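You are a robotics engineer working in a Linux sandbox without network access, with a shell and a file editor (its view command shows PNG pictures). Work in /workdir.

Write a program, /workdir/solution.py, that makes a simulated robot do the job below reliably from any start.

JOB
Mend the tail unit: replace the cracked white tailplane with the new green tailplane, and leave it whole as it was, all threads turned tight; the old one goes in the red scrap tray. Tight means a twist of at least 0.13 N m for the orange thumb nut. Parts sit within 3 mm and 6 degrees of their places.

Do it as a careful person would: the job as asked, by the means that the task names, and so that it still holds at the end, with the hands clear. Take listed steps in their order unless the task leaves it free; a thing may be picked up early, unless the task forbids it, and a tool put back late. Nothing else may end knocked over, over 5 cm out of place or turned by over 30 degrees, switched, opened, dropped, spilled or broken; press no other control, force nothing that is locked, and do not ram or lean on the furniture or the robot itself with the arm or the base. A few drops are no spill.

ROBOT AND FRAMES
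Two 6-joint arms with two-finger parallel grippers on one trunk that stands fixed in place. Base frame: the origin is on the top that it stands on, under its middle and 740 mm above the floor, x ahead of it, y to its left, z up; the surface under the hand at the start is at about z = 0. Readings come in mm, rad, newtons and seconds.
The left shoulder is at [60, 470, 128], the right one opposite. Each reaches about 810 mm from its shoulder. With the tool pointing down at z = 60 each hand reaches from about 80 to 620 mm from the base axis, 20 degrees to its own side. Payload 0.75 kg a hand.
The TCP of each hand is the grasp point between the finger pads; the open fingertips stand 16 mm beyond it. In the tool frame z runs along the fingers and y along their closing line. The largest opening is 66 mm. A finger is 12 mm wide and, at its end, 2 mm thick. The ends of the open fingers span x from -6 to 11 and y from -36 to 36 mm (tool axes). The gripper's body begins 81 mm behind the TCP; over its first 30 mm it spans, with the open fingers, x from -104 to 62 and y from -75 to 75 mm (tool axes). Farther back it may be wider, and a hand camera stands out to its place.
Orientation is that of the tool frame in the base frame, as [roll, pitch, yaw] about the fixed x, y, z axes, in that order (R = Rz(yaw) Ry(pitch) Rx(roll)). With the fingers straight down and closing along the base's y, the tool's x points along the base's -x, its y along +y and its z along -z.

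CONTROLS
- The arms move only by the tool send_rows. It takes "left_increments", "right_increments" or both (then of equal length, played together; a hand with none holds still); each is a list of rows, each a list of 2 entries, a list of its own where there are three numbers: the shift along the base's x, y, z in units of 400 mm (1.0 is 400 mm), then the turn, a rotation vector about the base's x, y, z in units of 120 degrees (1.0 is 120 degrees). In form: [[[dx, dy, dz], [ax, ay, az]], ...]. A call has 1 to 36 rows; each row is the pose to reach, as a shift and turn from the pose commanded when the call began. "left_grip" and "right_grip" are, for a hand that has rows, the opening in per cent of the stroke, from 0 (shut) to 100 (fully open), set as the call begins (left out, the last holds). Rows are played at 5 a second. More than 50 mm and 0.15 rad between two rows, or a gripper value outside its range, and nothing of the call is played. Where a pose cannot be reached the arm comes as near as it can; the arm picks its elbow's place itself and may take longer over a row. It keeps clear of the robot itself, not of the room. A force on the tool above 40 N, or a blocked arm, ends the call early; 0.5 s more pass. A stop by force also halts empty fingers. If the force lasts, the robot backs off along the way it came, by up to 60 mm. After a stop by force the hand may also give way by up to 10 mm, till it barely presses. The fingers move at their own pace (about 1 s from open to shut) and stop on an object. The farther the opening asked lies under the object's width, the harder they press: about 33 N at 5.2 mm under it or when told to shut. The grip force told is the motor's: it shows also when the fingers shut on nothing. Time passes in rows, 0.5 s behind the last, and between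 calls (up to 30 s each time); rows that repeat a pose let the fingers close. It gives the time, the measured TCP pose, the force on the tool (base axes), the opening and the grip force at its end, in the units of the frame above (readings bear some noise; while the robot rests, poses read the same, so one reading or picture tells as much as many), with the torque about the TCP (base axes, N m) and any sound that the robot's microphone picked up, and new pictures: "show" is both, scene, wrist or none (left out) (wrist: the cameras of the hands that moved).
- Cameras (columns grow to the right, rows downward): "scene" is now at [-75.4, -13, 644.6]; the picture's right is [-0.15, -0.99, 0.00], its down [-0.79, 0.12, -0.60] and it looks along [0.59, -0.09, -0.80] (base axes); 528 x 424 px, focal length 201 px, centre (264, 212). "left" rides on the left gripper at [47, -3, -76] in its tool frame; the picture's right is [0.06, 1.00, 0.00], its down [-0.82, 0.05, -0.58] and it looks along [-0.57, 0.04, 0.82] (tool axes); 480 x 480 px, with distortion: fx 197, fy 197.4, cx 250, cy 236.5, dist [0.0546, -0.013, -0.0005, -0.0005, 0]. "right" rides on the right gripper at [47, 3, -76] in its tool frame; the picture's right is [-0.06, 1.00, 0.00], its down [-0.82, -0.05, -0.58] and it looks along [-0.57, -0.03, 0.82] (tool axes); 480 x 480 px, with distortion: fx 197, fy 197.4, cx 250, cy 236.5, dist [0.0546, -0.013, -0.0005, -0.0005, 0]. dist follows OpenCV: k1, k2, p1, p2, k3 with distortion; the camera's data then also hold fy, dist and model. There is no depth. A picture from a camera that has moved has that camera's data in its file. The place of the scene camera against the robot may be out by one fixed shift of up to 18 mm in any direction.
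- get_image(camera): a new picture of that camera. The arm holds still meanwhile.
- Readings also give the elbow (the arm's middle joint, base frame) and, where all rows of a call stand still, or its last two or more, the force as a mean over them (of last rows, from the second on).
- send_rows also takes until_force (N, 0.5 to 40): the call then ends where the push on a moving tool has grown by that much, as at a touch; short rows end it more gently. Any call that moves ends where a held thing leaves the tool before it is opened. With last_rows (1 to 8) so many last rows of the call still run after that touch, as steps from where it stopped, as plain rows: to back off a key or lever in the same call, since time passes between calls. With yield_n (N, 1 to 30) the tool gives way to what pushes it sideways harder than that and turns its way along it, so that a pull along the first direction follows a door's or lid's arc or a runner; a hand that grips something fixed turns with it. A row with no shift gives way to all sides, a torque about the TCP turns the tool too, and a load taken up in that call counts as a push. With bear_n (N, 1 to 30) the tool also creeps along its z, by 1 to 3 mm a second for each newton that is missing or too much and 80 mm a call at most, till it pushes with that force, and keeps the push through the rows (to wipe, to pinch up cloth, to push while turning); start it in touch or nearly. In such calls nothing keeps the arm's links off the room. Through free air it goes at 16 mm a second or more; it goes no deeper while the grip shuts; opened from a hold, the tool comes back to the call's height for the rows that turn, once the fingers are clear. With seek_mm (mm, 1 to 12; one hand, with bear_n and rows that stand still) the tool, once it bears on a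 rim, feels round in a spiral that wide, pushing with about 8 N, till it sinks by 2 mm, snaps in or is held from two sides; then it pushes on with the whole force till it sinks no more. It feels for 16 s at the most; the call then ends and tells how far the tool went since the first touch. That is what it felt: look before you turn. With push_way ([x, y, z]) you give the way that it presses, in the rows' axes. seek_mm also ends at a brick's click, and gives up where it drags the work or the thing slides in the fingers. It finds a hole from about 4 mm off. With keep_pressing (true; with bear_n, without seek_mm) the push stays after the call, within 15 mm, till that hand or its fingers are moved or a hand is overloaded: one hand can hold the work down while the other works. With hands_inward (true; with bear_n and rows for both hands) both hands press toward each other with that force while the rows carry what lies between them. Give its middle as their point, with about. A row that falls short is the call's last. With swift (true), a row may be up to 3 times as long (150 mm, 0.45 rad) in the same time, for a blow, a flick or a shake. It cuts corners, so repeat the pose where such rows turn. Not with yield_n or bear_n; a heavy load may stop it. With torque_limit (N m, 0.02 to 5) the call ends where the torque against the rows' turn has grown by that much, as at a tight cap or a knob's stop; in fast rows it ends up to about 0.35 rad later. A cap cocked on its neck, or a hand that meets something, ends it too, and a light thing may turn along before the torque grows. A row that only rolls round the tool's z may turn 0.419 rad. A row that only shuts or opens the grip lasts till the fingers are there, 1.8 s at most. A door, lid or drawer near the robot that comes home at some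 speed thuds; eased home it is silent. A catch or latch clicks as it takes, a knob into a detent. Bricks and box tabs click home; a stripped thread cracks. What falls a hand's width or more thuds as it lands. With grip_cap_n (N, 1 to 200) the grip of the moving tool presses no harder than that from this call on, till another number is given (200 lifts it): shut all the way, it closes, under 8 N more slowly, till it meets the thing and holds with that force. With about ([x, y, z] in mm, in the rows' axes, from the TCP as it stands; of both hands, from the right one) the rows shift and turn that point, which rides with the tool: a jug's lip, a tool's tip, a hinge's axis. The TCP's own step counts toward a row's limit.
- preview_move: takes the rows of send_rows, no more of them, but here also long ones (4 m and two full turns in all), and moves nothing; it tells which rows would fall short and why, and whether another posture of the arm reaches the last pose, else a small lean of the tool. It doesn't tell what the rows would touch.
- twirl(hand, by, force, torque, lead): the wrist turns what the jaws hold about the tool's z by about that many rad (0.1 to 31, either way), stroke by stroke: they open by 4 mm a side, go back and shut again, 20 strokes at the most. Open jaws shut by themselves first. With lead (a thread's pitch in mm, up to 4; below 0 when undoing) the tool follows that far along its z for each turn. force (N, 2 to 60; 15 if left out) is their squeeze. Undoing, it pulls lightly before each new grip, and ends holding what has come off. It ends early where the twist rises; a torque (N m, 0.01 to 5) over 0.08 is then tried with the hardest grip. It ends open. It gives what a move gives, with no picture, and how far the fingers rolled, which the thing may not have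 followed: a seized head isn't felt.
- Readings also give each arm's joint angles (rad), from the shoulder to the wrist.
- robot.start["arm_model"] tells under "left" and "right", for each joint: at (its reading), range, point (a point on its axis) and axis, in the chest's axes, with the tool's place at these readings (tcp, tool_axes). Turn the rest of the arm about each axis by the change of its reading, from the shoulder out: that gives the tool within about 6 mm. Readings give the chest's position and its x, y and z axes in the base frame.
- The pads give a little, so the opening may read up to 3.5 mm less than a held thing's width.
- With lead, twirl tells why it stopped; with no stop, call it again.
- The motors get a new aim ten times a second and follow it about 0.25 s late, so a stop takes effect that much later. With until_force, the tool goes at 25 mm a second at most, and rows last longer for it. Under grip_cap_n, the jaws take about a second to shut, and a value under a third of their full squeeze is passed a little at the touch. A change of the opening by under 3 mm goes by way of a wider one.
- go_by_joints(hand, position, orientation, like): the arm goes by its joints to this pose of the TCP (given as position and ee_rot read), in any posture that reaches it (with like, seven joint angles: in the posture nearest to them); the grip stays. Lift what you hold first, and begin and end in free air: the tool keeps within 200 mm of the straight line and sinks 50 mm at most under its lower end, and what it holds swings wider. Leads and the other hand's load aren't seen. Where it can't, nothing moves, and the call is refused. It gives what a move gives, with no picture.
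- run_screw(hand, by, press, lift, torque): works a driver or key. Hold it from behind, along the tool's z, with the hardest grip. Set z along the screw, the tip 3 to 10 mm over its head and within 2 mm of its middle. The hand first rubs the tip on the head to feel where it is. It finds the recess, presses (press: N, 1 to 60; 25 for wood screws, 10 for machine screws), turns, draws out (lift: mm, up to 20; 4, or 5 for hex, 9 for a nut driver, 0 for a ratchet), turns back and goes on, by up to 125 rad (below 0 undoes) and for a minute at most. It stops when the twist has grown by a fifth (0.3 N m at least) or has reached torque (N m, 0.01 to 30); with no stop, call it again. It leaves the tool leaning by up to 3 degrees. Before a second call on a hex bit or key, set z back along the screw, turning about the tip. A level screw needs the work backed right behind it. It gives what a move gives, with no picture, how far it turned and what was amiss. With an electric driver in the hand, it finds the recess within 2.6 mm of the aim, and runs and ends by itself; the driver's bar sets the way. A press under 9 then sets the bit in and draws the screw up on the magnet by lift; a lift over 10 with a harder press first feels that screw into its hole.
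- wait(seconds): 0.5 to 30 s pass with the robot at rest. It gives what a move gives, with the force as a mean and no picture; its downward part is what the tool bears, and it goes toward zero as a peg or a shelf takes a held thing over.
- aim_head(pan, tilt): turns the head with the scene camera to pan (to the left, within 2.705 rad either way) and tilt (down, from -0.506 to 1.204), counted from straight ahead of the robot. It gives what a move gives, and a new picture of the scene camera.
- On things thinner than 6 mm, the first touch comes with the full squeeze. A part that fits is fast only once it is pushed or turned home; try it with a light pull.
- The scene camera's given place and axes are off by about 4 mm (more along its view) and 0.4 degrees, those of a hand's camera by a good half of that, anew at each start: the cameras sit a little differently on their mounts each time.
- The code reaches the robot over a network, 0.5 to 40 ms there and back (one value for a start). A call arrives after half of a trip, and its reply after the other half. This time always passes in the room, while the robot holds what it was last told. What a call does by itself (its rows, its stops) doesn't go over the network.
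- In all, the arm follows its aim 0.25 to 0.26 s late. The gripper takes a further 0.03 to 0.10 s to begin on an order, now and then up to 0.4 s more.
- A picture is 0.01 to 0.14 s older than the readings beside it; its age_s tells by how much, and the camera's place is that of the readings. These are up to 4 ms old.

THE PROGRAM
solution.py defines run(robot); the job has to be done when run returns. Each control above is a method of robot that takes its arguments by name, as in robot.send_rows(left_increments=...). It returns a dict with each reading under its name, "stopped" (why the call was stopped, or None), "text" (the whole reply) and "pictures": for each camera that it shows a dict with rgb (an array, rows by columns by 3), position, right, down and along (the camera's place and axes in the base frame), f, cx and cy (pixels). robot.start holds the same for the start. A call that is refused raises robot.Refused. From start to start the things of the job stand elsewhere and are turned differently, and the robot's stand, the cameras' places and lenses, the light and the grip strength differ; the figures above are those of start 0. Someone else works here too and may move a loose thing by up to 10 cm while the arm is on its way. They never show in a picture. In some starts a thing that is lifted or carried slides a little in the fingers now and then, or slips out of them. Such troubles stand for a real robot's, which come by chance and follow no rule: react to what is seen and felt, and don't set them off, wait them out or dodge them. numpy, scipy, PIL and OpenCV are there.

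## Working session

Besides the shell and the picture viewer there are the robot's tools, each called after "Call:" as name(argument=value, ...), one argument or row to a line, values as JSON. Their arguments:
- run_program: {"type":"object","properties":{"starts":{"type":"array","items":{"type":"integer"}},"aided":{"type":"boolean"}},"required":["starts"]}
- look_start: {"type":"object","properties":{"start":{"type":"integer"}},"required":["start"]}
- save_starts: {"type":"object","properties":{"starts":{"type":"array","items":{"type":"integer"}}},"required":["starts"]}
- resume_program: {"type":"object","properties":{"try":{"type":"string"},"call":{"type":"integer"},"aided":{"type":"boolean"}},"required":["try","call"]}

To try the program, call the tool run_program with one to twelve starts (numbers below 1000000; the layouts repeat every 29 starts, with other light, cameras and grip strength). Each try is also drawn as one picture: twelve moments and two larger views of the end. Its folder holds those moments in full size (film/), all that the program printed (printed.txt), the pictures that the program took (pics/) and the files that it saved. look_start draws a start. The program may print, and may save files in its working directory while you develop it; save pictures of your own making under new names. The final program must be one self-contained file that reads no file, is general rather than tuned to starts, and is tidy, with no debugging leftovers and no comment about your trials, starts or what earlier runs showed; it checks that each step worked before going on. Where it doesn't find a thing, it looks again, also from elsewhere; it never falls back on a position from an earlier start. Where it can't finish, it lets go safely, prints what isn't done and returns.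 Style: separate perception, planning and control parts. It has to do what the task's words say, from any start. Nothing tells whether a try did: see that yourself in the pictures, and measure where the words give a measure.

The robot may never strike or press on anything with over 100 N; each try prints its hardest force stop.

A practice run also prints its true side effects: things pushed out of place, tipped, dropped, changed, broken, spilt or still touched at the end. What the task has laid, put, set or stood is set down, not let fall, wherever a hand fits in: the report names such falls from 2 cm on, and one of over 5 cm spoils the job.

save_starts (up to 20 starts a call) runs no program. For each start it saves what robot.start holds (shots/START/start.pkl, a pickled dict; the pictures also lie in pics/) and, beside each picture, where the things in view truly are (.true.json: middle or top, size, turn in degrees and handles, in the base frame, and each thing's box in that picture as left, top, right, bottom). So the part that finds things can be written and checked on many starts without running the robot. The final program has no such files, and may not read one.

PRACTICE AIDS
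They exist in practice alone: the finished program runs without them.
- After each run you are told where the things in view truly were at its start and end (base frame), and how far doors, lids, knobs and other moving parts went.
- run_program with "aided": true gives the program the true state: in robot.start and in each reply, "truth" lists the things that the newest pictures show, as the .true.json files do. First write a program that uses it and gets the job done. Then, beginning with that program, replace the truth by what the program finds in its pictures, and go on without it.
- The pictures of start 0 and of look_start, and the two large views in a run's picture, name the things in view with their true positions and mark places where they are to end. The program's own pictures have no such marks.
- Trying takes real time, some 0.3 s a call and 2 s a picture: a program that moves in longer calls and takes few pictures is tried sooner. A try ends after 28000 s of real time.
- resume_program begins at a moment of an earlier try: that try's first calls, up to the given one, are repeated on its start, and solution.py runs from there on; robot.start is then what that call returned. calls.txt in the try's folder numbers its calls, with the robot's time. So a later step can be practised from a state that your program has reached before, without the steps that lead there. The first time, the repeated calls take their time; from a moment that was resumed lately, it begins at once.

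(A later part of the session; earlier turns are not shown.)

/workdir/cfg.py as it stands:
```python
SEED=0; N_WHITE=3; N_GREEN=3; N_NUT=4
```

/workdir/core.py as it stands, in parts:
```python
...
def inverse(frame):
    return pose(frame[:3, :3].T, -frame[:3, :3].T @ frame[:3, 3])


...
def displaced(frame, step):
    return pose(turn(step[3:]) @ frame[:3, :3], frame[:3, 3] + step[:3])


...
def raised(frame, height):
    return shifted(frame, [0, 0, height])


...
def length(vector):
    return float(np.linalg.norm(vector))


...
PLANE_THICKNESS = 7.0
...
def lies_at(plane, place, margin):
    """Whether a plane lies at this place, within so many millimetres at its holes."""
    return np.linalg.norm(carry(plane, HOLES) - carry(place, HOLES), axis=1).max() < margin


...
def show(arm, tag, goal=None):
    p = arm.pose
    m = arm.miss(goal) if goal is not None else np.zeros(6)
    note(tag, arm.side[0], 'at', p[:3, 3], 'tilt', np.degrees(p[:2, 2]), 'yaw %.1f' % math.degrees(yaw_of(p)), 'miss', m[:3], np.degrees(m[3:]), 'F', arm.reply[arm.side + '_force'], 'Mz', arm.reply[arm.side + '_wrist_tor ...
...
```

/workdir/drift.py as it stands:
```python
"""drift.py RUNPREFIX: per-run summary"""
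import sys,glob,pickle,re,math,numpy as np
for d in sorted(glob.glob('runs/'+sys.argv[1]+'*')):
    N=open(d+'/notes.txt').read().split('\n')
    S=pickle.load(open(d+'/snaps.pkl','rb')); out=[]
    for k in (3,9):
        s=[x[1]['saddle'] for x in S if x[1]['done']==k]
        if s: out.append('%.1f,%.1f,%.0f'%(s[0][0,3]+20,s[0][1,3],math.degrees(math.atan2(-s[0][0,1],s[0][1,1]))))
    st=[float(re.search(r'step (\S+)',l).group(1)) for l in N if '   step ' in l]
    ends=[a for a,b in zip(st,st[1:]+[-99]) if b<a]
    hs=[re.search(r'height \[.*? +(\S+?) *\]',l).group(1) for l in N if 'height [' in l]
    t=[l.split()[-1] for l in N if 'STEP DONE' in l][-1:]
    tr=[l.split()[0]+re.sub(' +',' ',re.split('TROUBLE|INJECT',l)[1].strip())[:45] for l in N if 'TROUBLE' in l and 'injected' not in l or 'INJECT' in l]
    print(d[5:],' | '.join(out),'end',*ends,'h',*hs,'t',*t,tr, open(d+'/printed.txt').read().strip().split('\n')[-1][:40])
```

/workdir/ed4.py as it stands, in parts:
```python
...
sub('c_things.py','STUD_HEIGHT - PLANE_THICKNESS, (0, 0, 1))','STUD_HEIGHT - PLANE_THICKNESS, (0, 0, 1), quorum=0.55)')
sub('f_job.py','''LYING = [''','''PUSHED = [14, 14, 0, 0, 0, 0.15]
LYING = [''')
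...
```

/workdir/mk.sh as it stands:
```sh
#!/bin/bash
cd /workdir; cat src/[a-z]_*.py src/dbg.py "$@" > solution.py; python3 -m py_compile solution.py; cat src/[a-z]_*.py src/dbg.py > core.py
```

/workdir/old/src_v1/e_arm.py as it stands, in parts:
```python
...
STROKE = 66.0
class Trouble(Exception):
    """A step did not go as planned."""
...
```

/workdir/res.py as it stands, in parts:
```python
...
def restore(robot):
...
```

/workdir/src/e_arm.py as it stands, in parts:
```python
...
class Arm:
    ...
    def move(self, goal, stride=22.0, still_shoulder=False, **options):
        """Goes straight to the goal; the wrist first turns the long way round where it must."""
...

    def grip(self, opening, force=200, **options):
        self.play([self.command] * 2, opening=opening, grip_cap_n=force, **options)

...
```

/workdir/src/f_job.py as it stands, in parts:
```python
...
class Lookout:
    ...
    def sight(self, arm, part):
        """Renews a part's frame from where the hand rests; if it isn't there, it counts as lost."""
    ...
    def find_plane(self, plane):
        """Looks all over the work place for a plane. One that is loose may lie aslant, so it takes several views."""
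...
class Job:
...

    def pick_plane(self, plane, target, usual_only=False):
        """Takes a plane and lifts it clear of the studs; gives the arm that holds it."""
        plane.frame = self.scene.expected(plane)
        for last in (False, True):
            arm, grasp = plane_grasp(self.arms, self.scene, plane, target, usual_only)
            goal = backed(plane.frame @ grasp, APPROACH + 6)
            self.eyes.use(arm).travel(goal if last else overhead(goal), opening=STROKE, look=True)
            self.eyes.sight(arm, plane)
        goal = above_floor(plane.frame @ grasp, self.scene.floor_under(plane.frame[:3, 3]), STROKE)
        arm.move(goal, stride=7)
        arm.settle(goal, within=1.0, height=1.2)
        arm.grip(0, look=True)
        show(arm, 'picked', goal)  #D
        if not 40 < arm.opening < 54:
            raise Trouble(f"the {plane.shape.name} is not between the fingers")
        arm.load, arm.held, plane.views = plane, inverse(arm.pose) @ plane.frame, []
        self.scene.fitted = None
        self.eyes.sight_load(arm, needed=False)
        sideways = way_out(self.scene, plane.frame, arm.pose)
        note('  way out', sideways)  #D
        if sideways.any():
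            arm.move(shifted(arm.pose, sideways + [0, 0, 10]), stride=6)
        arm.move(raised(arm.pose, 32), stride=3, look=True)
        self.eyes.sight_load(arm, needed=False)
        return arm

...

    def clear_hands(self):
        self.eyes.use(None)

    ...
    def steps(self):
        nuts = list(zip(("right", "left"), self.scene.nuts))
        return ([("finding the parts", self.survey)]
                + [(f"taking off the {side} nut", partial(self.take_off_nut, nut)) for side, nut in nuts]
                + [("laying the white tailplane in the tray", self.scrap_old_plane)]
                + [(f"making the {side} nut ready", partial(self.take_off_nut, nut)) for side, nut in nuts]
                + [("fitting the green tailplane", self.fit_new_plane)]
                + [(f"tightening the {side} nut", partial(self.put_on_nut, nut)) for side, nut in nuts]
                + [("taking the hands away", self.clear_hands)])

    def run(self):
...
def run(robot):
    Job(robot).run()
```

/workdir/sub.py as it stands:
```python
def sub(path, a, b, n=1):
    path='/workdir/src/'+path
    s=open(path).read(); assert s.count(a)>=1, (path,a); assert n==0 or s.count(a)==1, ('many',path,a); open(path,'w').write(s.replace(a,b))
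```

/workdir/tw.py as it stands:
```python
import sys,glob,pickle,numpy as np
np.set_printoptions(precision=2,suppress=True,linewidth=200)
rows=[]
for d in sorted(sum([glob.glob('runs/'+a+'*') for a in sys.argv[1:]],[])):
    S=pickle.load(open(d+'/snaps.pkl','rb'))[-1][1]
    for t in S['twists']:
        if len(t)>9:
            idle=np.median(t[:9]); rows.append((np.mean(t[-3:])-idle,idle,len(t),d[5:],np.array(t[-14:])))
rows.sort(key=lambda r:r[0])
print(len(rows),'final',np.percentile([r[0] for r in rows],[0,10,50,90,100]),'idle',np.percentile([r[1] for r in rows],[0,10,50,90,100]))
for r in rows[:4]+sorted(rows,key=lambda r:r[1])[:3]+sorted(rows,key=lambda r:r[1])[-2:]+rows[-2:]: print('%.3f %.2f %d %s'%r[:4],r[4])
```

Call:
run_program(
  starts=[48,49,50,51,52,53,54,55],
  aided=true,
)

```text
start 48: the program ran to its end; ended at 642 s after 306 calls; force stops 0; side effects: none; picture: runs/030_start48/film.png
truly, at the start (base frame, mm): new green tailplane middle [345.0, 250.0, 33.0], turned -90.0 degrees; orange thumb nut middle [270.0, 26.0, 93.0], turned -90.0 degrees; orange thumb nut middle [270.0, -26.0, 93.0], turned -90.0 degrees; cracked white tailplane middle [270.0, 0.0, 82.0], turned -90.0 degrees; tail scrap top [365.0, -235.0, 13.0], turned -90.0 degrees; tail boom middle [276.0, 0.0, 78.0], turned -90.0 degrees; red scrap tray middle [365.0, -235.0, 24.0], turned -90.0 degrees; tail repair board middle [290.0, 0.0, 15.0], turned -90.0 degrees; tail leaflet middle [547.0, -28.0, 133.0], turned -91.0 degrees
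truly, at the end (base frame, mm): new green tailplane middle [271.0, 1.0, 82.0], turned -89.0 degrees; orange thumb nut middle [271.0, 28.0, 93.0], turned -15.0 degrees; orange thumb nut middle [272.0, -24.0, 93.0], turned 159.0 degrees; cracked white tailplane middle [365.0, -233.0, 17.0], turned -90.0 degrees; tail scrap top [365.0, -235.0, 13.0], turned -90.0 degrees; red scrap tray middle [365.0, -235.0, 24.0], turned -90.0 degrees; tail boom middle [278.0, 2.0, 78.0], turned -89.0 degrees; tail repair board middle [290.0, 0.0, 15.0], turned -90.0 degrees; tail leaflet middle [547.0, -28.0, 133.0], turned -91.0 degrees
Trouble: the thumb nut is not where it was expected
The tail unit is mended.

start 49: the program ran to its end; ended at 674 s after 342 calls; force stops 0; side effects: none; picture: runs/030_start49/film.png
truly, at the start (base frame, mm): new green tailplane middle [395.0, 300.0, 33.0], turned -90.0 degrees; orange thumb nut middle [320.0, 76.0, 93.0], turned -90.0 degrees; orange thumb nut middle [320.0, 24.0, 93.0], turned -90.0 degrees; cracked white tailplane middle [320.0, 50.0, 82.0], turned -90.0 degrees; tail scrap top [415.0, -185.0, 13.0], turned -90.0 degrees; tail boom middle [326.0, 50.0, 78.0], turned -90.0 degrees; red scrap tray middle [415.0, -185.0, 24.0], turned -90.0 degrees; tail repair board middle [340.0, 50.0, 15.0], turned -90.0 degrees; tail leaflet middle [605.0, 22.0, 133.0], turned -87.0 degrees
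truly, at the end (base frame, mm): new green tailplane middle [323.0, 58.0, 82.0], turned -88.0 degrees; orange thumb nut middle [323.0, 83.0, 93.0], turned -64.0 degrees; orange thumb nut middle [323.0, 31.0, 93.0], turned -50.0 degrees; cracked white tailplane middle [414.0, -184.0, 17.0], turned -90.0 degrees; tail scrap top [415.0, -185.0, 13.0], turned -90.0 degrees; red scrap tray middle [415.0, -185.0, 24.0], turned -90.0 degrees; tail boom middle [329.0, 57.0, 78.0], turned -90.0 degrees; tail repair board middle [340.0, 50.0, 15.0], turned -90.0 degrees; tail leaflet middle [605.0, 22.0, 133.0], turned -87.0 degrees
The tail unit is mended.

start 50: the program ran to its end; ended at 651 s after 323 calls; force stops 0; side effects: none; picture: runs/030_start50/film.png
truly, at the start (base frame, mm): new green tailplane middle [345.0, 250.0, 33.0], turned -90.0 degrees; orange thumb nut middle [270.0, 26.0, 93.0], turned -90.0 degrees; orange thumb nut middle [270.0, -26.0, 93.0], turned -90.0 degrees; cracked white tailplane middle [270.0, 0.0, 82.0], turned -90.0 degrees; tail scrap top [365.0, -235.0, 13.0], turned -90.0 degrees; tail boom middle [276.0, 0.0, 78.0], turned -90.0 degrees; red scrap tray middle [365.0, -235.0, 24.0], turned -90.0 degrees; tail repair board middle [290.0, 0.0, 15.0], turned -90.0 degrees; tail leaflet middle [556.0, 7.0, 133.0], turned -91.0 degrees
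truly, at the end (base frame, mm): new green tailplane middle [270.0, 2.0, 82.0], turned -89.0 degrees; orange thumb nut middle [270.0, 28.0, 93.0], turned -51.0 degrees; orange thumb nut middle [271.0, -24.0, 93.0], turned 175.0 degrees; cracked white tailplane middle [367.0, -235.0, 17.0], turned -90.0 degrees; tail scrap top [365.0, -235.0, 13.0], turned -90.0 degrees; red scrap tray middle [365.0, -235.0, 24.0], turned -90.0 degrees; tail boom middle [277.0, 2.0, 78.0], turned -89.0 degrees; tail repair board middle [290.0, 0.0, 15.0], turned -90.0 degrees; tail leaflet middle [556.0, 7.0, 133.0], turned -91.0 degrees
Trouble: the thumb nut is not where it was expected
The tail unit is mended.

start 51: the program ran to its end; ended at 660 s after 346 calls; force stops 0; side effects: none; picture: runs/030_start51/film.png
truly, at the start (base frame, mm): new green tailplane middle [395.0, 300.0, 33.0], turned -90.0 degrees; orange thumb nut middle [320.0, 76.0, 93.0], turned -90.0 degrees; orange thumb nut middle [320.0, 24.0, 93.0], turned -90.0 degrees; cracked white tailplane middle [320.0, 50.0, 82.0], turned -90.0 degrees; tail scrap top [415.0, -185.0, 13.0], turned -90.0 degrees; red scrap tray middle [415.0, -185.0, 24.0], turned -90.0 degrees; tail boom middle [326.0, 50.0, 78.0], turned -90.0 degrees; tail repair board middle [340.0, 50.0, 15.0], turned -90.0 degrees; tail leaflet middle [610.0, -14.0, 133.0], turned -92.0 degrees
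truly, at the end (base frame, mm): new green tailplane middle [326.0, 53.0, 82.0], turned -90.0 degrees; orange thumb nut middle [326.0, 78.0, 93.0], turned -59.0 degrees; orange thumb nut middle [325.0, 26.0, 93.0], turned -61.0 degrees; cracked white tailplane middle [416.0, -185.0, 17.0], turned -90.0 degrees; tail scrap top [415.0, -185.0, 13.0], turned -90.0 degrees; red scrap tray middle [415.0, -185.0, 24.0], turned -90.0 degrees; tail boom middle [332.0, 52.0, 78.0], turned -91.0 degrees; tail repair board middle [340.0, 50.0, 15.0], turned -90.0 degrees; tail leaflet middle [610.0, -14.0, 133.0], turned -92.0 degrees
The tail unit is mended.

start 52: the program ran to its end; ended at 656 s after 333 calls; force stops 0; side effects: none; picture: runs/030_start52/film.png
truly, at the start (base frame, mm): new green tailplane middle [395.0, 200.0, 33.0], turned -90.0 degrees; orange thumb nut middle [320.0, -24.0, 93.0], turned -90.0 degrees; orange thumb nut middle [320.0, -76.0, 93.0], turned -90.0 degrees; cracked white tailplane middle [320.0, -50.0, 82.0], turned -90.0 degrees; tail scrap top [415.0, -285.0, 13.0], turned -90.0 degrees; tail boom middle [326.0, -50.0, 78.0], turned -90.0 degrees; tail repair board middle [340.0, -50.0, 15.0], turned -90.0 degrees; red scrap tray middle [415.0, -285.0, 24.0], turned -90.0 degrees; tail leaflet middle [601.0, -101.0, 133.0], turned -89.0 degrees
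truly, at the end (base frame, mm): new green tailplane middle [320.0, -50.0, 82.0], turned -91.0 degrees; orange thumb nut middle [322.0, -25.0, 93.0], turned 153.0 degrees; orange thumb nut middle [320.0, -77.0, 93.0], turned 175.0 degrees; cracked white tailplane middle [414.0, -283.0, 17.0], turned -90.0 degrees; tail scrap top [415.0, -284.0, 13.0], turned -90.0 degrees; red scrap tray middle [415.0, -284.0, 24.0], turned -90.0 degrees; tail boom middle [327.0, -51.0, 78.0], turned -91.0 degrees; tail repair board middle [340.0, -49.0, 15.0], turned -90.0 degrees; tail leaflet middle [601.0, -101.0, 133.0], turned -89.0 degrees
The tail unit is mended.

start 53: the program ran to its end; ended at 698 s after 345 calls; force stops 0; side effects: none; picture: runs/030_start53/film.png
truly, at the start (base frame, mm): new green tailplane middle [345.0, 250.0, 33.0], turned -90.0 degrees; orange thumb nut middle [270.0, 26.0, 93.0], turned -90.0 degrees; orange thumb nut middle [270.0, -26.0, 93.0], turned -90.0 degrees; cracked white tailplane middle [270.0, 0.0, 82.0], turned -90.0 degrees; tail scrap top [365.0, -235.0, 13.0], turned -90.0 degrees; tail boom middle [276.0, 0.0, 78.0], turned -90.0 degrees; tail repair board middle [290.0, 0.0, 15.0], turned -90.0 degrees; red scrap tray middle [365.0, -235.0, 24.0], turned -90.0 degrees; tail leaflet middle [563.0, 4.0, 133.0], turned -89.0 degrees
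truly, at the end (base frame, mm): new green tailplane middle [271.0, 0.0, 82.0], turned -91.0 degrees; orange thumb nut middle [271.0, 25.0, 93.0], turned -79.0 degrees; orange thumb nut middle [271.0, -27.0, 93.0], turned 171.0 degrees; cracked white tailplane middle [363.0, -235.0, 17.0], turned -89.0 degrees; tail scrap top [365.0, -235.0, 13.0], turned -90.0 degrees; red scrap tray middle [365.0, -235.0, 24.0], turned -90.0 degrees; tail boom middle [278.0, -1.0, 78.0], turned -90.0 degrees; tail repair board middle [290.0, 0.0, 15.0], turned -90.0 degrees; tail leaflet middle [563.0, 4.0, 133.0], turned -89.0 degrees
Trouble: stopped in row 9 (right hand): the held thing left the tool; the commanded pose is now the measured one
The tail unit is mended.

start 54: the program ran to its end; ended at 607 s after 285 calls; force stops 0; side effects: none; picture: runs/030_start54/film.png
truly, at the start (base frame, mm): new green tailplane middle [345.0, 250.0, 33.0], turned -90.0 degrees; orange thumb nut middle [270.0, 26.0, 93.0], turned -90.0 degrees; orange thumb nut middle [270.0, -26.0, 93.0], turned -90.0 degrees; cracked white tailplane middle [270.0, 0.0, 82.0], turned -90.0 degrees; tail scrap top [365.0, -235.0, 13.0], turned -90.0 degrees; tail boom middle [276.0, 0.0, 78.0], turned -90.0 degrees; red scrap tray middle [365.0, -235.0, 24.0], turned -90.0 degrees; tail repair board middle [290.0, 0.0, 15.0], turned -90.0 degrees; tail leaflet middle [553.0, 13.0, 133.0], turned -88.0 degrees
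truly, at the end (base frame, mm): new green tailplane middle [271.0, 1.0, 82.0], turned -90.0 degrees; orange thumb nut middle [271.0, 26.0, 93.0], turned -64.0 degrees; orange thumb nut middle [271.0, -26.0, 93.0], turned 168.0 degrees; cracked white tailplane middle [366.0, -236.0, 17.0], turned -90.0 degrees; tail scrap top [365.0, -235.0, 13.0], turned -90.0 degrees; red scrap tray middle [365.0, -235.0, 24.0], turned -90.0 degrees; tail boom middle [277.0, 0.0, 78.0], turned -91.0 degrees; tail repair board middle [290.0, 0.0, 15.0], turned -90.0 degrees; tail leaflet middle [553.0, 13.0, 133.0], turned -88.0 degrees
The tail unit is mended.

start 55: the program ran to its end; ended at 636 s after 308 calls; force stops 0; side effects: none; picture: runs/030_start55/film.png
truly, at the start (base frame, mm): new green tailplane middle [395.0, 300.0, 33.0], turned -90.0 degrees; orange thumb nut middle [320.0, 76.0, 93.0], turned -90.0 degrees; orange thumb nut middle [320.0, 24.0, 93.0], turned -90.0 degrees; cracked white tailplane middle [320.0, 50.0, 82.0], turned -90.0 degrees; tail scrap top [415.0, -185.0, 13.0], turned -90.0 degrees; tail boom middle [326.0, 50.0, 78.0], turned -90.0 degrees; red scrap tray middle [415.0, -185.0, 24.0], turned -90.0 degrees; tail repair board middle [340.0, 50.0, 15.0], turned -90.0 degrees; tail leaflet middle [602.0, 75.0, 133.0], turned -89.0 degrees
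truly, at the end (base frame, mm): new green tailplane middle [323.0, 53.0, 82.0], turned -91.0 degrees; orange thumb nut middle [323.0, 78.0, 93.0], turned -54.0 degrees; orange thumb nut middle [322.0, 26.0, 93.0], turned -56.0 degrees; cracked white tailplane middle [413.0, -186.0, 17.0], turned -89.0 degrees; tail scrap top [415.0, -185.0, 13.0], turned -90.0 degrees; red scrap tray middle [415.0, -185.0, 24.0], turned -90.0 degrees; tail boom middle [329.0, 52.0, 78.0], turned -91.0 degrees; tail repair board middle [340.0, 50.0, 15.0], turned -90.0 degrees; tail leaflet middle [602.0, 75.0, 133.0], turned -89.0 degrees
The tail unit is mended.
```

```bash
cd /workdir; python3 drift.py 030; python3 tw.py 030 | tail -20; for s in 48 50 53; do echo == $s; grep -n -B4 -A12 TROUBLE runs/030_start$s/notes.txt | cut -c1-190 | sed 's/  */ /g'; done
```

```text
030_start48 -0.2,0.2,1 | 0.9,1.3,1 end 1.0 1.0 h 100.43 98.99 t 641.7 ['[224]the thumb nut is not where it was expected'] The tail unit is mended.
030_start49 0.1,6.5,3 | 3.6,6.7,2 end 0.95 1.25 h 99.38 98.9 t 674.3 [] The tail unit is mended.
030_start50 -0.9,0.4,1 | -0.0,1.6,0 end 0.8 0.9 h 100.55 99.11 t 650.6 ['[144]the thumb nut is not where it was expected'] The tail unit is mended.
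030_start51 1.0,4.0,3 | 5.8,2.5,0 end 1.15 0.65 h 98.33 99.89 t 659.9 [] The tail unit is mended.
030_start52 0.5,-2.8,-1 | 0.9,-1.8,-1 end 0.65 1.1 h 100.94 100.42 t 656.4 [] The tail unit is mended.
030_start53 -0.3,-0.6,0 | 0.7,-1.0,-1 end 0.8 1.4 h 100.52 98.5 t 698.2 ['[45]stopped in row 9 (right hand): the held thing'] The tail unit is mended.
030_start54 -0.9,0.1,1 | 0.7,-0.1,-0 end 0.85 1.05 h 99.65 99.23 t 607.4 [] The tail unit is mended.
030_start55 1.9,3.0,0 | 2.9,1.9,-1 end 0.55 1.1 h 99.09 99.4 t 636.0 [] The tail unit is mended.
16 final [0.18 0.18 0.19 0.21 0.22] idle [0.01 0.02 0.03 0.04 0.06]
0.177 0.03 23 030_start48 [0.02 0.07 0.04 0.01 0.07 0.01 0.05 0.06 0.05 0.18 0.19 0.2  0.2  0.22]
0.177 0.06 23 030_start54 [0.02 0.03 0.02 0.04 0.06 0.03 0.02 0.09 0.16 0.21 0.24 0.23 0.24 0.24]
0.180 0.03 25 030_start49 [-0.01  0.02  0.04 -0.02 -0.01  0.01  0.01  0.08  0.17  0.14  0.26  0.19  0.21  0.23]
0.180 0.04 25 030_start53 [0.02 0.07 0.05 0.07 0.11 0.19 0.16 0.18 0.13 0.13 0.23 0.18 0.23 0.25]
0.190 0.01 26 030_start48 [ 0.03  0.02 -0.01 -0.02  0.03  0.1   0.09  0.12  0.13  0.06  0.17  0.17  0.21  0.22]
0.183 0.02 20 030_start55 [-0.03  0.02  0.02  0.03  0.04  0.04  0.02  0.06  0.03  0.1   0.18  0.17  0.19  0.25]
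0.187 0.02 25 030_start55 [0.02 0.04 0.02 0.04 0.03 0.05 0.09 0.13 0.15 0.15 0.18 0.17 0.2  0.25]
0.190 0.05 25 030_start52 [0.02 0.03 0.06 0.02 0.04 0.02 0.07 0.19 0.14 0.17 0.19 0.22 0.25 0.25]
0.177 0.06 23 030_start54 [0.02 0.03 0.02 0.04 0.06 0.03 0.02 0.09 0.16 0.21 0.24 0.23 0.24 0.24]
0.207 0.04 29 030_start51 [ 0.09  0.16  0.15  0.2   0.17  0.2   0.21  0.16  0.14 -0.03  0.23  0.21  0.21  0.32]
0.223 0.02 31 030_start53 [0.15 0.11 0.14 0.2  0.2  0.2  0.08 0.11 0.04 0.04 0.27 0.21 0.22 0.3 ]
== 48
136-[222] spot [-34.72 220.39 23. ] [0. 0. 0.] [np.float32(0.006)] ([-34.0, 221.0, 16.0], -30.0, 0)
137-[222] nut grasp left [-34.73 220.39 26.5 ] yaw -0 lean [ 0. 0. -1.]
138-[224] spot None [] ([-88.0, 158.0, 19.0], -44.0, 53)
139-[224] see nut l None share 0.00 alt 0.00 0.00 ([-88.0, 158.0, 19.0], -44.0, 53)
140:[224] TROUBLE the thumb nut is not where it was expected 
141-[231] search green tailplane True [-20. 2.5 86. ] [0. 0. 0.] 1.14 [-19.89 0.41 86. ] [0. 0. 1.2] 0.83
142-[232] hunt [-90.98 143.94 29.47] [-89.8 141.08 23. ] [0. 0. 0.] 0.004264962
143-[233] spot [-89.64 141.26 23. ] [0. 0. 0.] [np.float32(0.006)] ([-90.0, 142.0, 16.0], 23.0, 0)
144-[233] nut grasp left [-89.79 141.51 26.5 ] yaw -0 lean [ 0. 0. -1.]
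145-[235] spot [-89.82 141.28 23. ] [0. 0. 0.] [np.float32(0.006)] ([-90.0, 142.0, 16.0], 23.0, 0)
146-[238] picked l at [-90.48 142.22 25.81] tilt [-0.03 0.06] yaw 0.1 miss [ 0.43 -0.77 0.69] [-0.06 -0.03 -0.11] F [0.7, -2.6, 0.6] Mz -0.02 w 18.4 None t 499.0
147-[238] load nut l [-89.71 142.28 23.62] [-0. -0.1 0. ] d [ 0. -0. 0.5] share 1.00 ([-90.0, 143.0, 18.0], 22.0, 1)
148-[242] load nut l [ -6.45 27.31 133.11] [-0. 0.5 -0.9] d [ 0. 0. -0.1] share 0.96 ([-7.0, 28.0, 127.0], 22.0, 1)
149-[242] see boom l [-20.02 27.48 86. ] [-0. -0. 1.2] d [0.4 1.1 0. ] share 0.85 ([-13.0, 2.0, 78.0], -89.0, 0)
150-[243] load nut l [-20.04 27.78 112.63] [ 0.1 -0.1 1.4] d [0.1 0. 0. ] share 0.96 ([-20.0, 28.0, 107.0], 24.0, 1)
151-[244] hover l at [-20.48 27.41 115.25] tilt [0.04 0.1 ] yaw 1.5 miss [-0.07 0. 0.67] [-0.05 0.06 -0.16] F [-1.2, 2.2, -1.4] Mz -0.01 w 18.4 None t 509.2
152-[245] load nut l [-20.05 27.6 108.31] [-0.2 -0.1 1.4] d [-0. -0. 0.] share 0.96 ([-20.0, 28.0, 102.0], 24.0, 2)
== 50
82-[142] spot [ -33.56 -219.67 23. ] [0. 0. 0.] [np.float32(0.01)] ([-34.0, -219.0, 16.0], -160.0, 0)
83-[142] nut grasp right [ -33.71 -219.39 26.5 ] yaw -0 lean [ 0. 0. -1.]
84-[144] spot None [] ([-16.0, -265.0, 18.0], -155.0, 18)
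85-[144] see nut r None share 0.00 alt 0.00 0.00 ([-16.0, -265.0, 18.0], -155.0, 18)
86:[144] TROUBLE the thumb nut is not where it was expected 
87-[152] search green tailplane True [-20. 2.5 86. ] [0. 0. 0.] 1.31 [-21.18 0.53 86. ] [ 0. -0. 0.35] 0.94
88-[154] hunt [ -28.74 -263.87 60.42] [ -24.71 -265.37 52.68] [0. 0. 0.] 0.018596297
89-[155] spot [ -16.03 -268.54 23. ] [0. 0. 0.] [np.float32(0.008)] ([-16.0, -268.0, 16.0], -154.0, 0)
90-[155] nut grasp right [ -16.33 -268.07 26.5 ] yaw -0 lean [ 0. 0. -1.]
91-[157] spot [ -16.07 -268.3 23. ] [0. 0. 0.] [np.float32(0.007)] ([-16.0, -268.0, 16.0], -154.0, 0)
92-[159] picked r at [ -17.12 -268.91 26.43] tilt [-0.11 -0.1 ] yaw 0.1 miss [0.57 0.79 0.07] [ 0.1 -0.11 -0.09] F [0.0, 0.6, 4.1] Mz -0.02 w 18.4 None t 341.4
93-[159] load nut r [ -16.16 -269.07 22.73] [ 0. -0.1 -0.2] d [ 0.1 -0. -0.2] share 0.96 ([-16.0, -269.0, 16.0], -156.0, 1)
94-[163] load nut r [-11.92 -23.23 136.68] [0.5 1.3 1. ] d [-0. 0. -0.1] share 0.94 ([-12.0, -23.0, 130.0], -155.0, 1)
95-[163] see boom r [-20.56 -25.63 86. ] [0. 0. 0.4] d [ 0.5 -0.2 0. ] share 0.72 ([-14.0, 1.0, 78.0], -90.0, 0)
96-[164] load nut r [-21.23 -26.59 113.32] [-0.2 0.2 0.3] d [ 0.4 -0.1 -0.4] share 0.98 ([-21.0, -26.0, 107.0], -156.0, 1)
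97-[169] hover r at [-21.42 -25.42 117.47] tilt [-0.04 0.07] yaw 0.2 miss [-0.14 -0.15 0.28] [-0.18 0.07 0.21] F [-1.1, -1.8, -2.0] Mz 0.03 w 18.4 None t 356.4
98-[170] load nut r [-20.49 -25.44 107.55] [ 0.5 -0.2 0.2] d [-0. -0. 0.1] share 0.98 ([-20.0, -25.0, 101.0], -156.0, 1)
== 53
21-[36] see nut r [-20. -27.8 104.43] [-0. 0. 0.2] d [-0. -0.4 -0. ] share 1.00 ([-20.0, -27.0, 97.0], 90.0, 0)
22-[38] clasp r at [-19.95 -27.69 108.05] tilt [0. 0.03] yaw -103.6 miss [-0.25 -0.06 -0.12] [-0.03 0. 0.24] F [3.5, 6.8, 3.5] Mz 0.0 w 19.2 None t 89.8
23-[40] lift [-19.93 -1.64 86. ] [ 0. 0. -0.36] 0.73 0.35 ([-20.0, -2.0, 82.0], -90.0, 0)
24-[43] bare [ -35. -220.] 1.00
25:[45] TROUBLE stopped in row 9 (right hand): the held thing left the tool; the commanded pose is now the measured one 
26-[53] hunt [ -42.2 -221.28 44.48] [ -37.1 -217.33 23.5 ] [-42.88 30.02 103.52] 0.017958643
27-[54] spot [ -35.82 -220.02 23. ] [0. 0. 0.] [np.float32(0.009)] ([-36.0, -219.0, 16.0], -157.0, 0)
28-[54] nut grasp right [ -35.78 -219.72 26.5 ] yaw -0 lean [ 0. 0. -1.]
29-[56] spot [ -35.85 -220. 23. ] [0. 0. 0.] [np.float32(0.005)] ([-36.0, -219.0, 16.0], -157.0, 0)
30-[58] picked r at [ -36.98 -220. 25.97] tilt [-0.07 -0.07] yaw -0.0 miss [0.79 0.25 0.53] [ 0.07 -0.07 0.02] F [0.7, 0.1, 1.5] Mz 0.01 w 18.4 None t 126.5
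31-[58] load nut r [ -36.29 -219.78 22.75] [0.2 0.2 0.2] d [ 0.2 -0.1 -0.7] share 0.98 ([-36.0, -219.0, 16.0], -157.0, 0)
32-[61] bare [ -35. -220.] 1.00
33-[63] load nut r [ -36.35 -220.32 36.22] [0.4 0.4 1.4] d [ 0.1 0. -3. ] share 0.92 ([-36.0, -220.0, 30.0], -156.0, 1)
34-[64] parked r at [ -35.38 -219.79 29.29] tilt [0.26 0.25] yaw 0.2 miss [-0.69 -0.12 -0.02] [-0.25 0.33 -0.18] F [1.0, 0.2, 4.3] Mz 0.03 w 18.4 None t 136.7
35-[66] see nut r [ -34.43 -219.35 23. ] [0. 0. 0.] d [0.6 0.6 0. ] share 1.00 ([-34.0, -219.0, 16.0], -157.0, 0)
36-[66] STEP DONE taking off the right nut [-19.93 -1.64 79. ] [ 0. 0. -0.36] 139.5
37-[70] see nut l [-19.68 24.13 100. ] [ 0. 0. -0.4] d [ 0.1 -0.2 -0. ] share 0.79 alt 0.62 0.79 ([-20.0, 24.0, 93.0], -90.0, 0)
```

```bash
cd /workdir && ls runs/029_start44 runs/029_start44/film | head -40; python3 -c "
from PIL import Image
im=Image.open('runs/029_start44/film.png'); print(im.size)"
```

```text
runs/029_start44:
calls.txt
film
film.png
log.pkl
notes.txt
pics
printed.txt
snaps.pkl
solution.py

runs/029_start44/film:
00_0s.png
01_50s.png
02_93s.png
03_151s.png
04_237s.png
05_372s.png
06_522s.png
07_721s.png
08_889s.png
09_1100s.png
10_1289s.png
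11_1561s.png
(1280, 1000)
```

View /workdir/runs/029_start44/film.png

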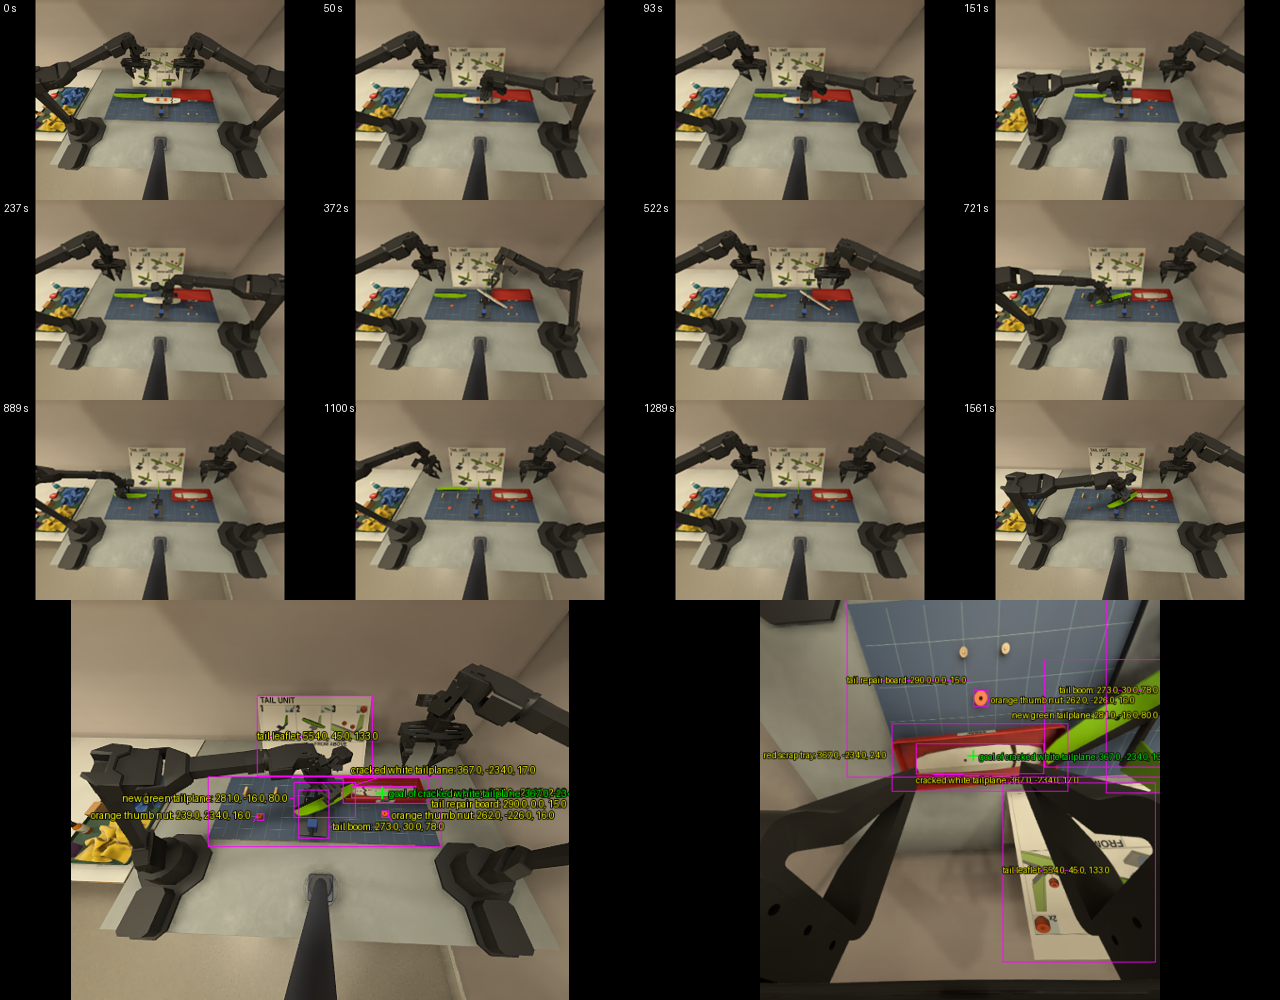

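```bash
cd /workdir && cat res.py cont.py; head -c 600 rs.py; echo; cat odd.py | head -30
```

```text
"""res.py RUN [snapshot index]: writes rs.py with restore(robot) -> Job"""
import sys,pickle,base64
run='runs/'+sys.argv[1]; k=int(sys.argv[2]) if len(sys.argv)>2 else -1
L=pickle.load(open(run+'/log.pkl','rb')); st=L[0][2]; S=pickle.load(open(run+'/snaps.pkl','rb'))
print('snapshots (call, steps done)',[(s[0],s[1]['done']) for s in S],'-> use',S[k][0],'of',len(L)-1)
keep={k:st[k] for k in ('arm_model','chest axes','chest position')}
keep['truth']=[t for t in st.get('truth') or [] if 'board' in t['name']]
open('rs.py','w').write('import base64\nSAVED = '+repr(base64.b64encode(pickle.dumps((keep,S[k][1]))))+"""
def restore(robot):
    global measure_mount, View
    keep, state = pickle.loads(base64.b64decode(SAVED))
    robot.start = {**robot.start, **keep, 'pictures': {'left': 0, 'right': 0}}; LOG[0] = ('start', {}, robot.start)
    mm, vv = measure_mount, View; measure_mount = View = lambda *a: None
    job = Job(robot); measure_mount, View = mm, vv
    robot.start['pictures'] = {}
    P = parts(job); job.done = state['done']
    for k in ('saddle', 'tray', 'rack', 'origin'): setattr(job.scene, k, state.get(k, state['saddle']))
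    job.scene.fitted = None if state['fitted'] is None else P[state['fitted']]
    job.twists = dict(zip(job.scene.nuts, state['twists']))
    for p, v in zip(P, state['parts']): p.frame, p.lost, p.screwed, p.parked = v
    for a, d in zip(job.arms, state['arms']):
        a.__dict__.update(d); a.load = None if d['load'] is None else P[d['load']]
    return job
""")
def experiment(robot):
    job = restore(robot)
    job.attempt(lambda: None, troubled=True)
    job.run()
import base64
SAVED = b'gASV7A8AAAAAAAB9lCiMCWFybV9tb2RlbJR9lCiMBGxlZnSUfZQojAJhdJRdlChHP+xG8VYZEUlHP8oSL61stTVHAAAAAAAAAABHP/KtLcsUZelHPzbwBo24usdHP/x8jzI3irFHP+w0WM0gr6NljAVyYW5nZZRdlChdlChHwAhvRJEpiJBHQAhvRJEpiJBlXZQoR7/9CtA9mpVCRz/zjDTBqKxcZV2UKEcAAAAAAAAAAEcAAAAAAAAAAGVdlChHP6HfuTibUgBHQAjagElme19lXZQoR8AIb0SRKYiQR0AIb0SRKYiQZV2UKEe//VJUYKpkw0dAAZfG+9Jz1mVdlChHwAhvRJEpiJBHQAhvRJEpiJBlZYwFcG9pbnSUXZQoXZQoR0BOAAAAAAAAR0B9YAAAAAAAR8BIAAAAAAAAZV2UKEdATgAAAAAAAEdAfWAAAAAAAEcAAAAAAAAAAGVdlChHQE4AAAAAAABHQH1gAAAAAABHAAAAAAAAAABlXZQoR0Bg8AAAAAAAR0B3oAAAAAAAR0BxnMzMzMzNZV2UKEdAcDzMzMzMzUdAbEzMzMzM
import sys,glob,re,numpy as np
for d in sorted(sum([glob.glob('runs/'+a+'*') for a in sys.argv[1:]],[])):
    for l in open(d+'/notes.txt'):
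        m=re.search(r' d \[(.*?)\]',l); odd=False
        if m:
            v=np.abs(np.array(m.group(1).split(),float)).max()
            odd = v>(1.6 if 'load' in l else 3.2)
        if ' None share' in l or 'UNLOC' in l or 'TROUBLE' in l or 'mount False' in l: odd=True
        m=re.search(r'probe (\S+)',l)
        if m and float(m.group(1))<3.4: odd=True
        if odd: print(d[5:], re.sub(r' +',' ',l.strip())[:150])
```

```bash
cd /workdir && cp -r src old/src_v4 && cat > ed5.py <<'EOF'
from sub import sub
sub('f_job.py','''    def pick_plane(self, plane, target, usual_only=False):
        """Takes a plane and lifts it clear of the studs; gives the arm that holds it."""
''','''    def clasp_plane(self, plane, target, usual_only):
        """Shuts the fingers on a plane so that they can take it to the target; gives the arm."""
''')
sub('f_job.py','''            raise Trouble(f"the {plane.shape.name} is not between the fingers")
''','''            raise Trouble(f"the {plane.shape.name} is not between the fingers")
        return arm

    def pick_plane(self, plane, target, usual_only=False):
        """Takes a plane and lifts it clear of the studs; gives the arm that holds it."""
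        arm = self.clasp_plane(plane, target, usual_only)
''')
sub('f_job.py','''    def clear_hands(self):''','''    def slide_unit_back(self):
        """Turning the nuts shifts the unit a little on the board; this puts it back where it stood."""
        plane, scene = self.scene.new, self.scene
        place = raised(scene.origin, PLANE_THICKNESS)
        if plane.lost:
            self.eyes.find_plane(plane)
        for _ in range(3):
            if lies_at(scene.seat, place, 2):
                return
            arm = self.clasp_plane(plane, place, usual_only=True)
            self.eyes.sight(arm, plane)
            arm.drag(place @ inverse(scene.seat) @ arm.pose)
            scene.saddle = scene.origin
            arm.grip(STROKE)
            arm.move(raised(arm.pose, 40), stride=8, look=True)
            self.eyes.sight(arm, plane)

    def clear_hands(self):''')
sub('f_job.py','''                + [("taking the hands away", self.clear_hands)])''','''                + [("sliding the unit back", self.slide_unit_back), ("taking the hands away", self.clear_hands)])''')
sub('e_arm.py','''    def grip(self''','''    def drag(self, goal):
        """Moves level against friction: it aims farther by what is still missing."""
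        aim = goal
        for _ in range(6):
            self.move(aim, stride=2, still_shoulder=True)
            miss = self.miss(goal) * [1, 1, 0, 0, 0, 1]
            show(self, 'drag', goal)  #D
            if length(miss[:2]) < 0.7 and abs(miss[5]) < 0.015:
                return
            aim = displaced(aim, 0.6 * miss)

    def grip(self''')
EOF
python3 ed5.py && python3 res.py 030_start49 -2 && cat > cont2.py <<'EOF'
def experiment(robot):
    job = restore(robot)
    job.run()
EOF
./mk.sh rs.py cont2.py
```

```text
snapshots (call, steps done) [(8, 1), (51, 2), (105, 3), (119, 4), (119, 5), (119, 6), (150, 7), (244, 8), (340, 9), (342, 10)] -> use 340 of 342
```

Call:
resume_program(
  try="030_start49",
  call=340,
  aided=true,
)

```text
start 49: the program ran to its end; ended at 754 s after 55 calls; force stops 0; side effects: none; picture: runs/031_start49/film.png
truly, at the start (base frame, mm): new green tailplane middle [395.0, 300.0, 33.0], turned -90.0 degrees; orange thumb nut middle [320.0, 76.0, 93.0], turned -90.0 degrees; orange thumb nut middle [320.0, 24.0, 93.0], turned -90.0 degrees; cracked white tailplane middle [320.0, 50.0, 82.0], turned -90.0 degrees; tail scrap top [415.0, -185.0, 13.0], turned -90.0 degrees; tail boom middle [326.0, 50.0, 78.0], turned -90.0 degrees; red scrap tray middle [415.0, -185.0, 24.0], turned -90.0 degrees; tail repair board middle [340.0, 50.0, 15.0], turned -90.0 degrees; tail leaflet middle [605.0, 22.0, 133.0], turned -87.0 degrees
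truly, at the end (base frame, mm): new green tailplane middle [320.0, 46.0, 82.0], turned -91.0 degrees; orange thumb nut middle [321.0, 72.0, 93.0], turned -66.0 degrees; orange thumb nut middle [319.0, 20.0, 93.0], turned -52.0 degrees; cracked white tailplane middle [414.0, -184.0, 17.0], turned -90.0 degrees; tail scrap top [415.0, -185.0, 13.0], turned -90.0 degrees; red scrap tray middle [415.0, -185.0, 24.0], turned -90.0 degrees; tail boom middle [326.0, 45.0, 78.0], turned -92.0 degrees; tail repair board middle [340.0, 50.0, 15.0], turned -90.0 degrees; tail leaflet middle [605.0, 22.0, 133.0], turned -87.0 degrees
The tail unit is mended.
```

```bash
cd /workdir && cut -c1-200 runs/031_start49/notes.txt | sed 's/  */ /g'
```

```text
[1] left mount False
[1] right mount False
[1] plane grasp left [ 0. 16. 0.] [119.66 119.66 -15.04] cost 0.00 crowd 0.0
[3] see green l [-17.35 11.73 86. ] [-0. 0. 1.7] d [-0.9 5. -0. ] share 0.69 alt 0.69 0.73 ([-17.0, 8.0, 82.0], -88.0, 0)
[3] plane grasp left [ 0. 16. 0.] [119.66 119.66 -15.04] cost 0.00 crowd 0.0
[5] see green l [-17.38 11.21 86. ] [-0. -0. 1.8] d [-0. -0.5 -0. ] share 0.61 alt 0.61 0.61 ([-17.0, 8.0, 82.0], -88.0, 0)
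[10] picked l at [-18.01 28.07 86.57] tilt [ 0.5 -14.08] yaw -88.3 miss [ 0.12 -0.87 -0.58] [-0.1 0.09 0.17] F [-1.1, 1.5, 0.9] Mz 0.03 w 51.1 None t 680.0
[10] see green l [-17.42 10.48 85.62] [-0.5 -0. 1.9] d [-0. -0.7 -0.4] share 0.73 alt 0.73 0.74 ([-17.0, 8.0, 82.0], -88.0, 0)
[11] drag l at [-16.24 24.11 88.1 ] tilt [ 1.57 -14.88] yaw -90.1 miss [-3.83 -6.45 -1.5 ] [0.85 1.54 0.04] F [0.9, 6.4, 0.0] Mz -0.31 w 51.1 None t 682.3
[12] drag l at [-15.64 21.41 89.2 ] tilt [ 2.03 -15.28] yaw -90.1 miss [-4.43 -3.75 -2.6 ] [1.26 2.03 0.06] F [2.6, 5.6, -3.6] Mz -0.39 w 51.1 None t 684.7
[13] drag l at [-15.54 22.21 87.1 ] tilt [ 2.21 -15.25] yaw -89.7 miss [-4.53 -4.55 -0.5 ] [ 1.24 2.09 -0.41] F [6.6, 3.0, -0.3] Mz -0.36 w 51.2 None t 687.0
[14] drag l at [-24.94 14.01 89.1 ] tilt [ 2.06 -15.48] yaw -89.8 miss [ 4.87 3.65 -2.5 ] [ 1.48 1.97 -0.27] F [-0.7, 5.3, -8.7] Mz -0.11 w 51.2 None t 690.0
[15] drag l at [-24.64 13.71 88.9 ] tilt [ 1.94 -15.78] yaw -90.2 miss [ 4.57 3.95 -2.3 ] [1.78 1.96 0.18] F [0.8, -0.4, -6.4] Mz 0.02 w 51.2 None t 691.3
[16] drag l at [-24.54 14.01 88.8 ] tilt [ 1.65 -15.83] yaw -90.3 miss [ 4.47 3.65 -2.2 ] [1.83 1.68 0.25] F [-4.7, 2.6, -9.2] Mz 0.09 w 51.2 None t 692.7
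[18] see green l [-23.73 -1.45 86. ] [-0. 0. -2.1] d [-3.6 -1.1 -0. ] share 0.59 alt 0.59 0.59 ([-24.0, -6.0, 82.0], -92.0, 0)
[18] plane grasp left [ 0. 16. 0.] [119.66 119.66 -15.04] cost 0.00 crowd 0.0
[20] see green l [-23.69 -1.56 86. ] [-0. 0. -2.2] d [ 0. -0.1 -0. ] share 0.68 alt 0.68 0.68 ([-24.0, -6.0, 82.0], -92.0, 0)
[20] plane grasp left [ 0. 16. -0.] [119.66 119.66 -15.04] cost 0.00 crowd 0.0
[22] see green l [-23.77 -6.02 86. ] [-0. -0. -2.1] d [-0.1 -4.5 -0. ] share 0.70 alt 0.70 0.64 ([-24.0, -6.0, 82.0], -92.0, 0)
[30] picked l at [-23.3 11.3 85.47] tilt [ -0.72 -14.03] yaw -92.3 miss [ 0.11 -1.33 0.52] [-0.14 -0.16 0.22] F [2.2, -2.0, 0.5] Mz 0.11 w 50.8 None t 710.6
[30] see green l [-23.75 -3.32 85.6 ] [-0.5 0. -2.1] d [ 0. 2.7 -0.4] share 0.72 alt 0.72 0.73 ([-24.0, -6.0, 82.0], -92.0, 0)
[31] drag l at [-22.93 11.91 85.18] tilt [ -0.48 -13.91] yaw -91.6 miss [2.87 2.35 0. ] [-0.07 -0.05 1.67] F [-0.5, -5.4, -0.4] Mz -0.09 w 50.8 None t 712.4
[32] drag l at [-23.13 12.01 85.18] tilt [ -0.49 -13.8 ] yaw -91.3 miss [3.07 2.25 0. ] [-0.19 -0.16 1.3 ] F [2.8, -9.0, 1.6] Mz -0.39 w 50.8 None t 713.9
[33] drag l at [-22.63 12.51 85.18] tilt [ -0.46 -13.68] yaw -90.2 miss [2.57 1.75 0. ] [-0.32 -0.38 0.27] F [1.7, -10.0, 2.4] Mz -0.26 w 50.8 None t 715.9
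[34] drag l at [-21.73 12.91 84.98] tilt [ -0.41 -13.89] yaw -89.4 miss [1.67 1.35 0.2 ] [-0.1 -0.55 -0.61] F [-0.9, -8.1, 0.2] Mz -0.02 w 50.8 None t 717.8
[35] drag l at [-21.63 13.51 84.88] tilt [ -0.59 -13.78] yaw -89.7 miss [1.57 0.75 0.3 ] [-0.21 -0.66 -0.29] F [-2.0, -7.1, 0.9] Mz 0.04 w 50.8 None t 719.8
[36] drag l at [-20.93 13.91 84.98] tilt [ -0.79 -14.01] yaw -89.3 miss [0.87 0.35 0.2 ] [ 0.02 -0.95 -0.62] F [-2.3, -5.9, 0.1] Mz 0.07 w 50.8 None t 721.9
[38] see green l [-22.24 1.62 86. ] [-0. -0. 0.3] d [-2.1 2. -0. ] share 0.59 alt 0.59 0.59 ([-22.0, -3.0, 82.0], -90.0, 0)
[38] plane grasp left [ 0. 16. 0.] [119.66 119.66 -15.04] cost 0.00 crowd 0.0
[40] see green l [-22.19 1.46 86. ] [-0. 0. 0.2] d [ 0. -0.2 -0. ] share 0.69 alt 0.69 0.69 ([-22.0, -3.0, 82.0], -90.0, 0)
[40] plane grasp left [ 0. 16. 0.] [119.66 119.66 -15.04] cost 0.00 crowd 0.0
[42] see green l [-22.14 -4.01 86. ] [ 0. -0. 0.3] d [ 0.1 -5.5 -0. ] share 0.71 alt 0.71 0.71 ([-22.0, -3.0, 82.0], -90.0, 0)
[47] picked l at [-22.1 12.63 86.07] tilt [ 0.08 -13.97] yaw -89.8 miss [-0.13 -0.64 -0.08] [-0.21 0.03 0.13] F [2.8, -2.5, 1.7] Mz -0.12 w 51.1 None t 737.1
[47] see green l [-22.2 -0.85 85.57] [-0.5 -0. 0.2] d [-0.1 3.2 -0.4] share 0.72 alt 0.72 0.73 ([-22.0, -3.0, 82.0], -90.0, 0)
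[48] drag l at [-22.18 13.7 85.92] tilt [ -0.11 -13.96] yaw -89.6 miss [ 2.12 -0.43 0. ] [-0.06 -0.22 -0.31] F [-4.1, 1.9, -9.7] Mz 0.24 w 51.1 None t 738.7
[49] drag l at [-21.58 14.1 85.92] tilt [ -0.21 -13.97] yaw -90.0 miss [ 1.52 -0.83 0. ] [-0.05 -0.22 0.09] F [-5.1, 3.7, -9.4] Mz 0.1 w 51.1 None t 740.0
[50] drag l at [-21.48 14. 85.92] tilt [ -0.23 -14.08] yaw -90.1 miss [ 1.42 -0.73 0. ] [ 0.06 -0.22 0.2 ] F [-3.8, 2.3, -7.6] Mz -0.07 w 51.1 None t 741.6
[51] drag l at [-20.98 13.1 86.02] tilt [ -0.03 -14.2 ] yaw -90.4 miss [ 0.92 0.17 -0.1 ] [0.18 0.05 0.47] F [-3.5, 2.5, -7.0] Mz -0.19 w 51.1 None t 743.1
[52] drag l at [-20.68 13. 86.22] tilt [ -0.06 -14.2 ] yaw -90.5 miss [ 0.62 0.27 -0.3 ] [0.19 0.05 0.59] F [-3.6, 2.4, -8.1] Mz -0.24 w 51.1 None t 744.8
[54] see green l [-20.37 1.31 86. ] [-0. 0. -0.7] d [-0.2 1.7 -0. ] share 0.59 alt 0.59 0.59 ([-20.0, -4.0, 82.0], -91.0, 0)
[54] STEP DONE sliding the unit back [-20.37 1.31 79. ] [ 0. 0. -0.75] 747.9
[56] STEP DONE taking the hands away [-20.37 1.31 79. ] [ 0. 0. -0.75] 754.1
```

```bash
cd /workdir && rm -r src && cp -r old/src_v4 src && echo "SEED=1; N_WHITE=3; N_GREEN=3; N_NUT=4" > cfg.py && ./mk.sh cfg.py stress.py
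```

```text
(no output)
```

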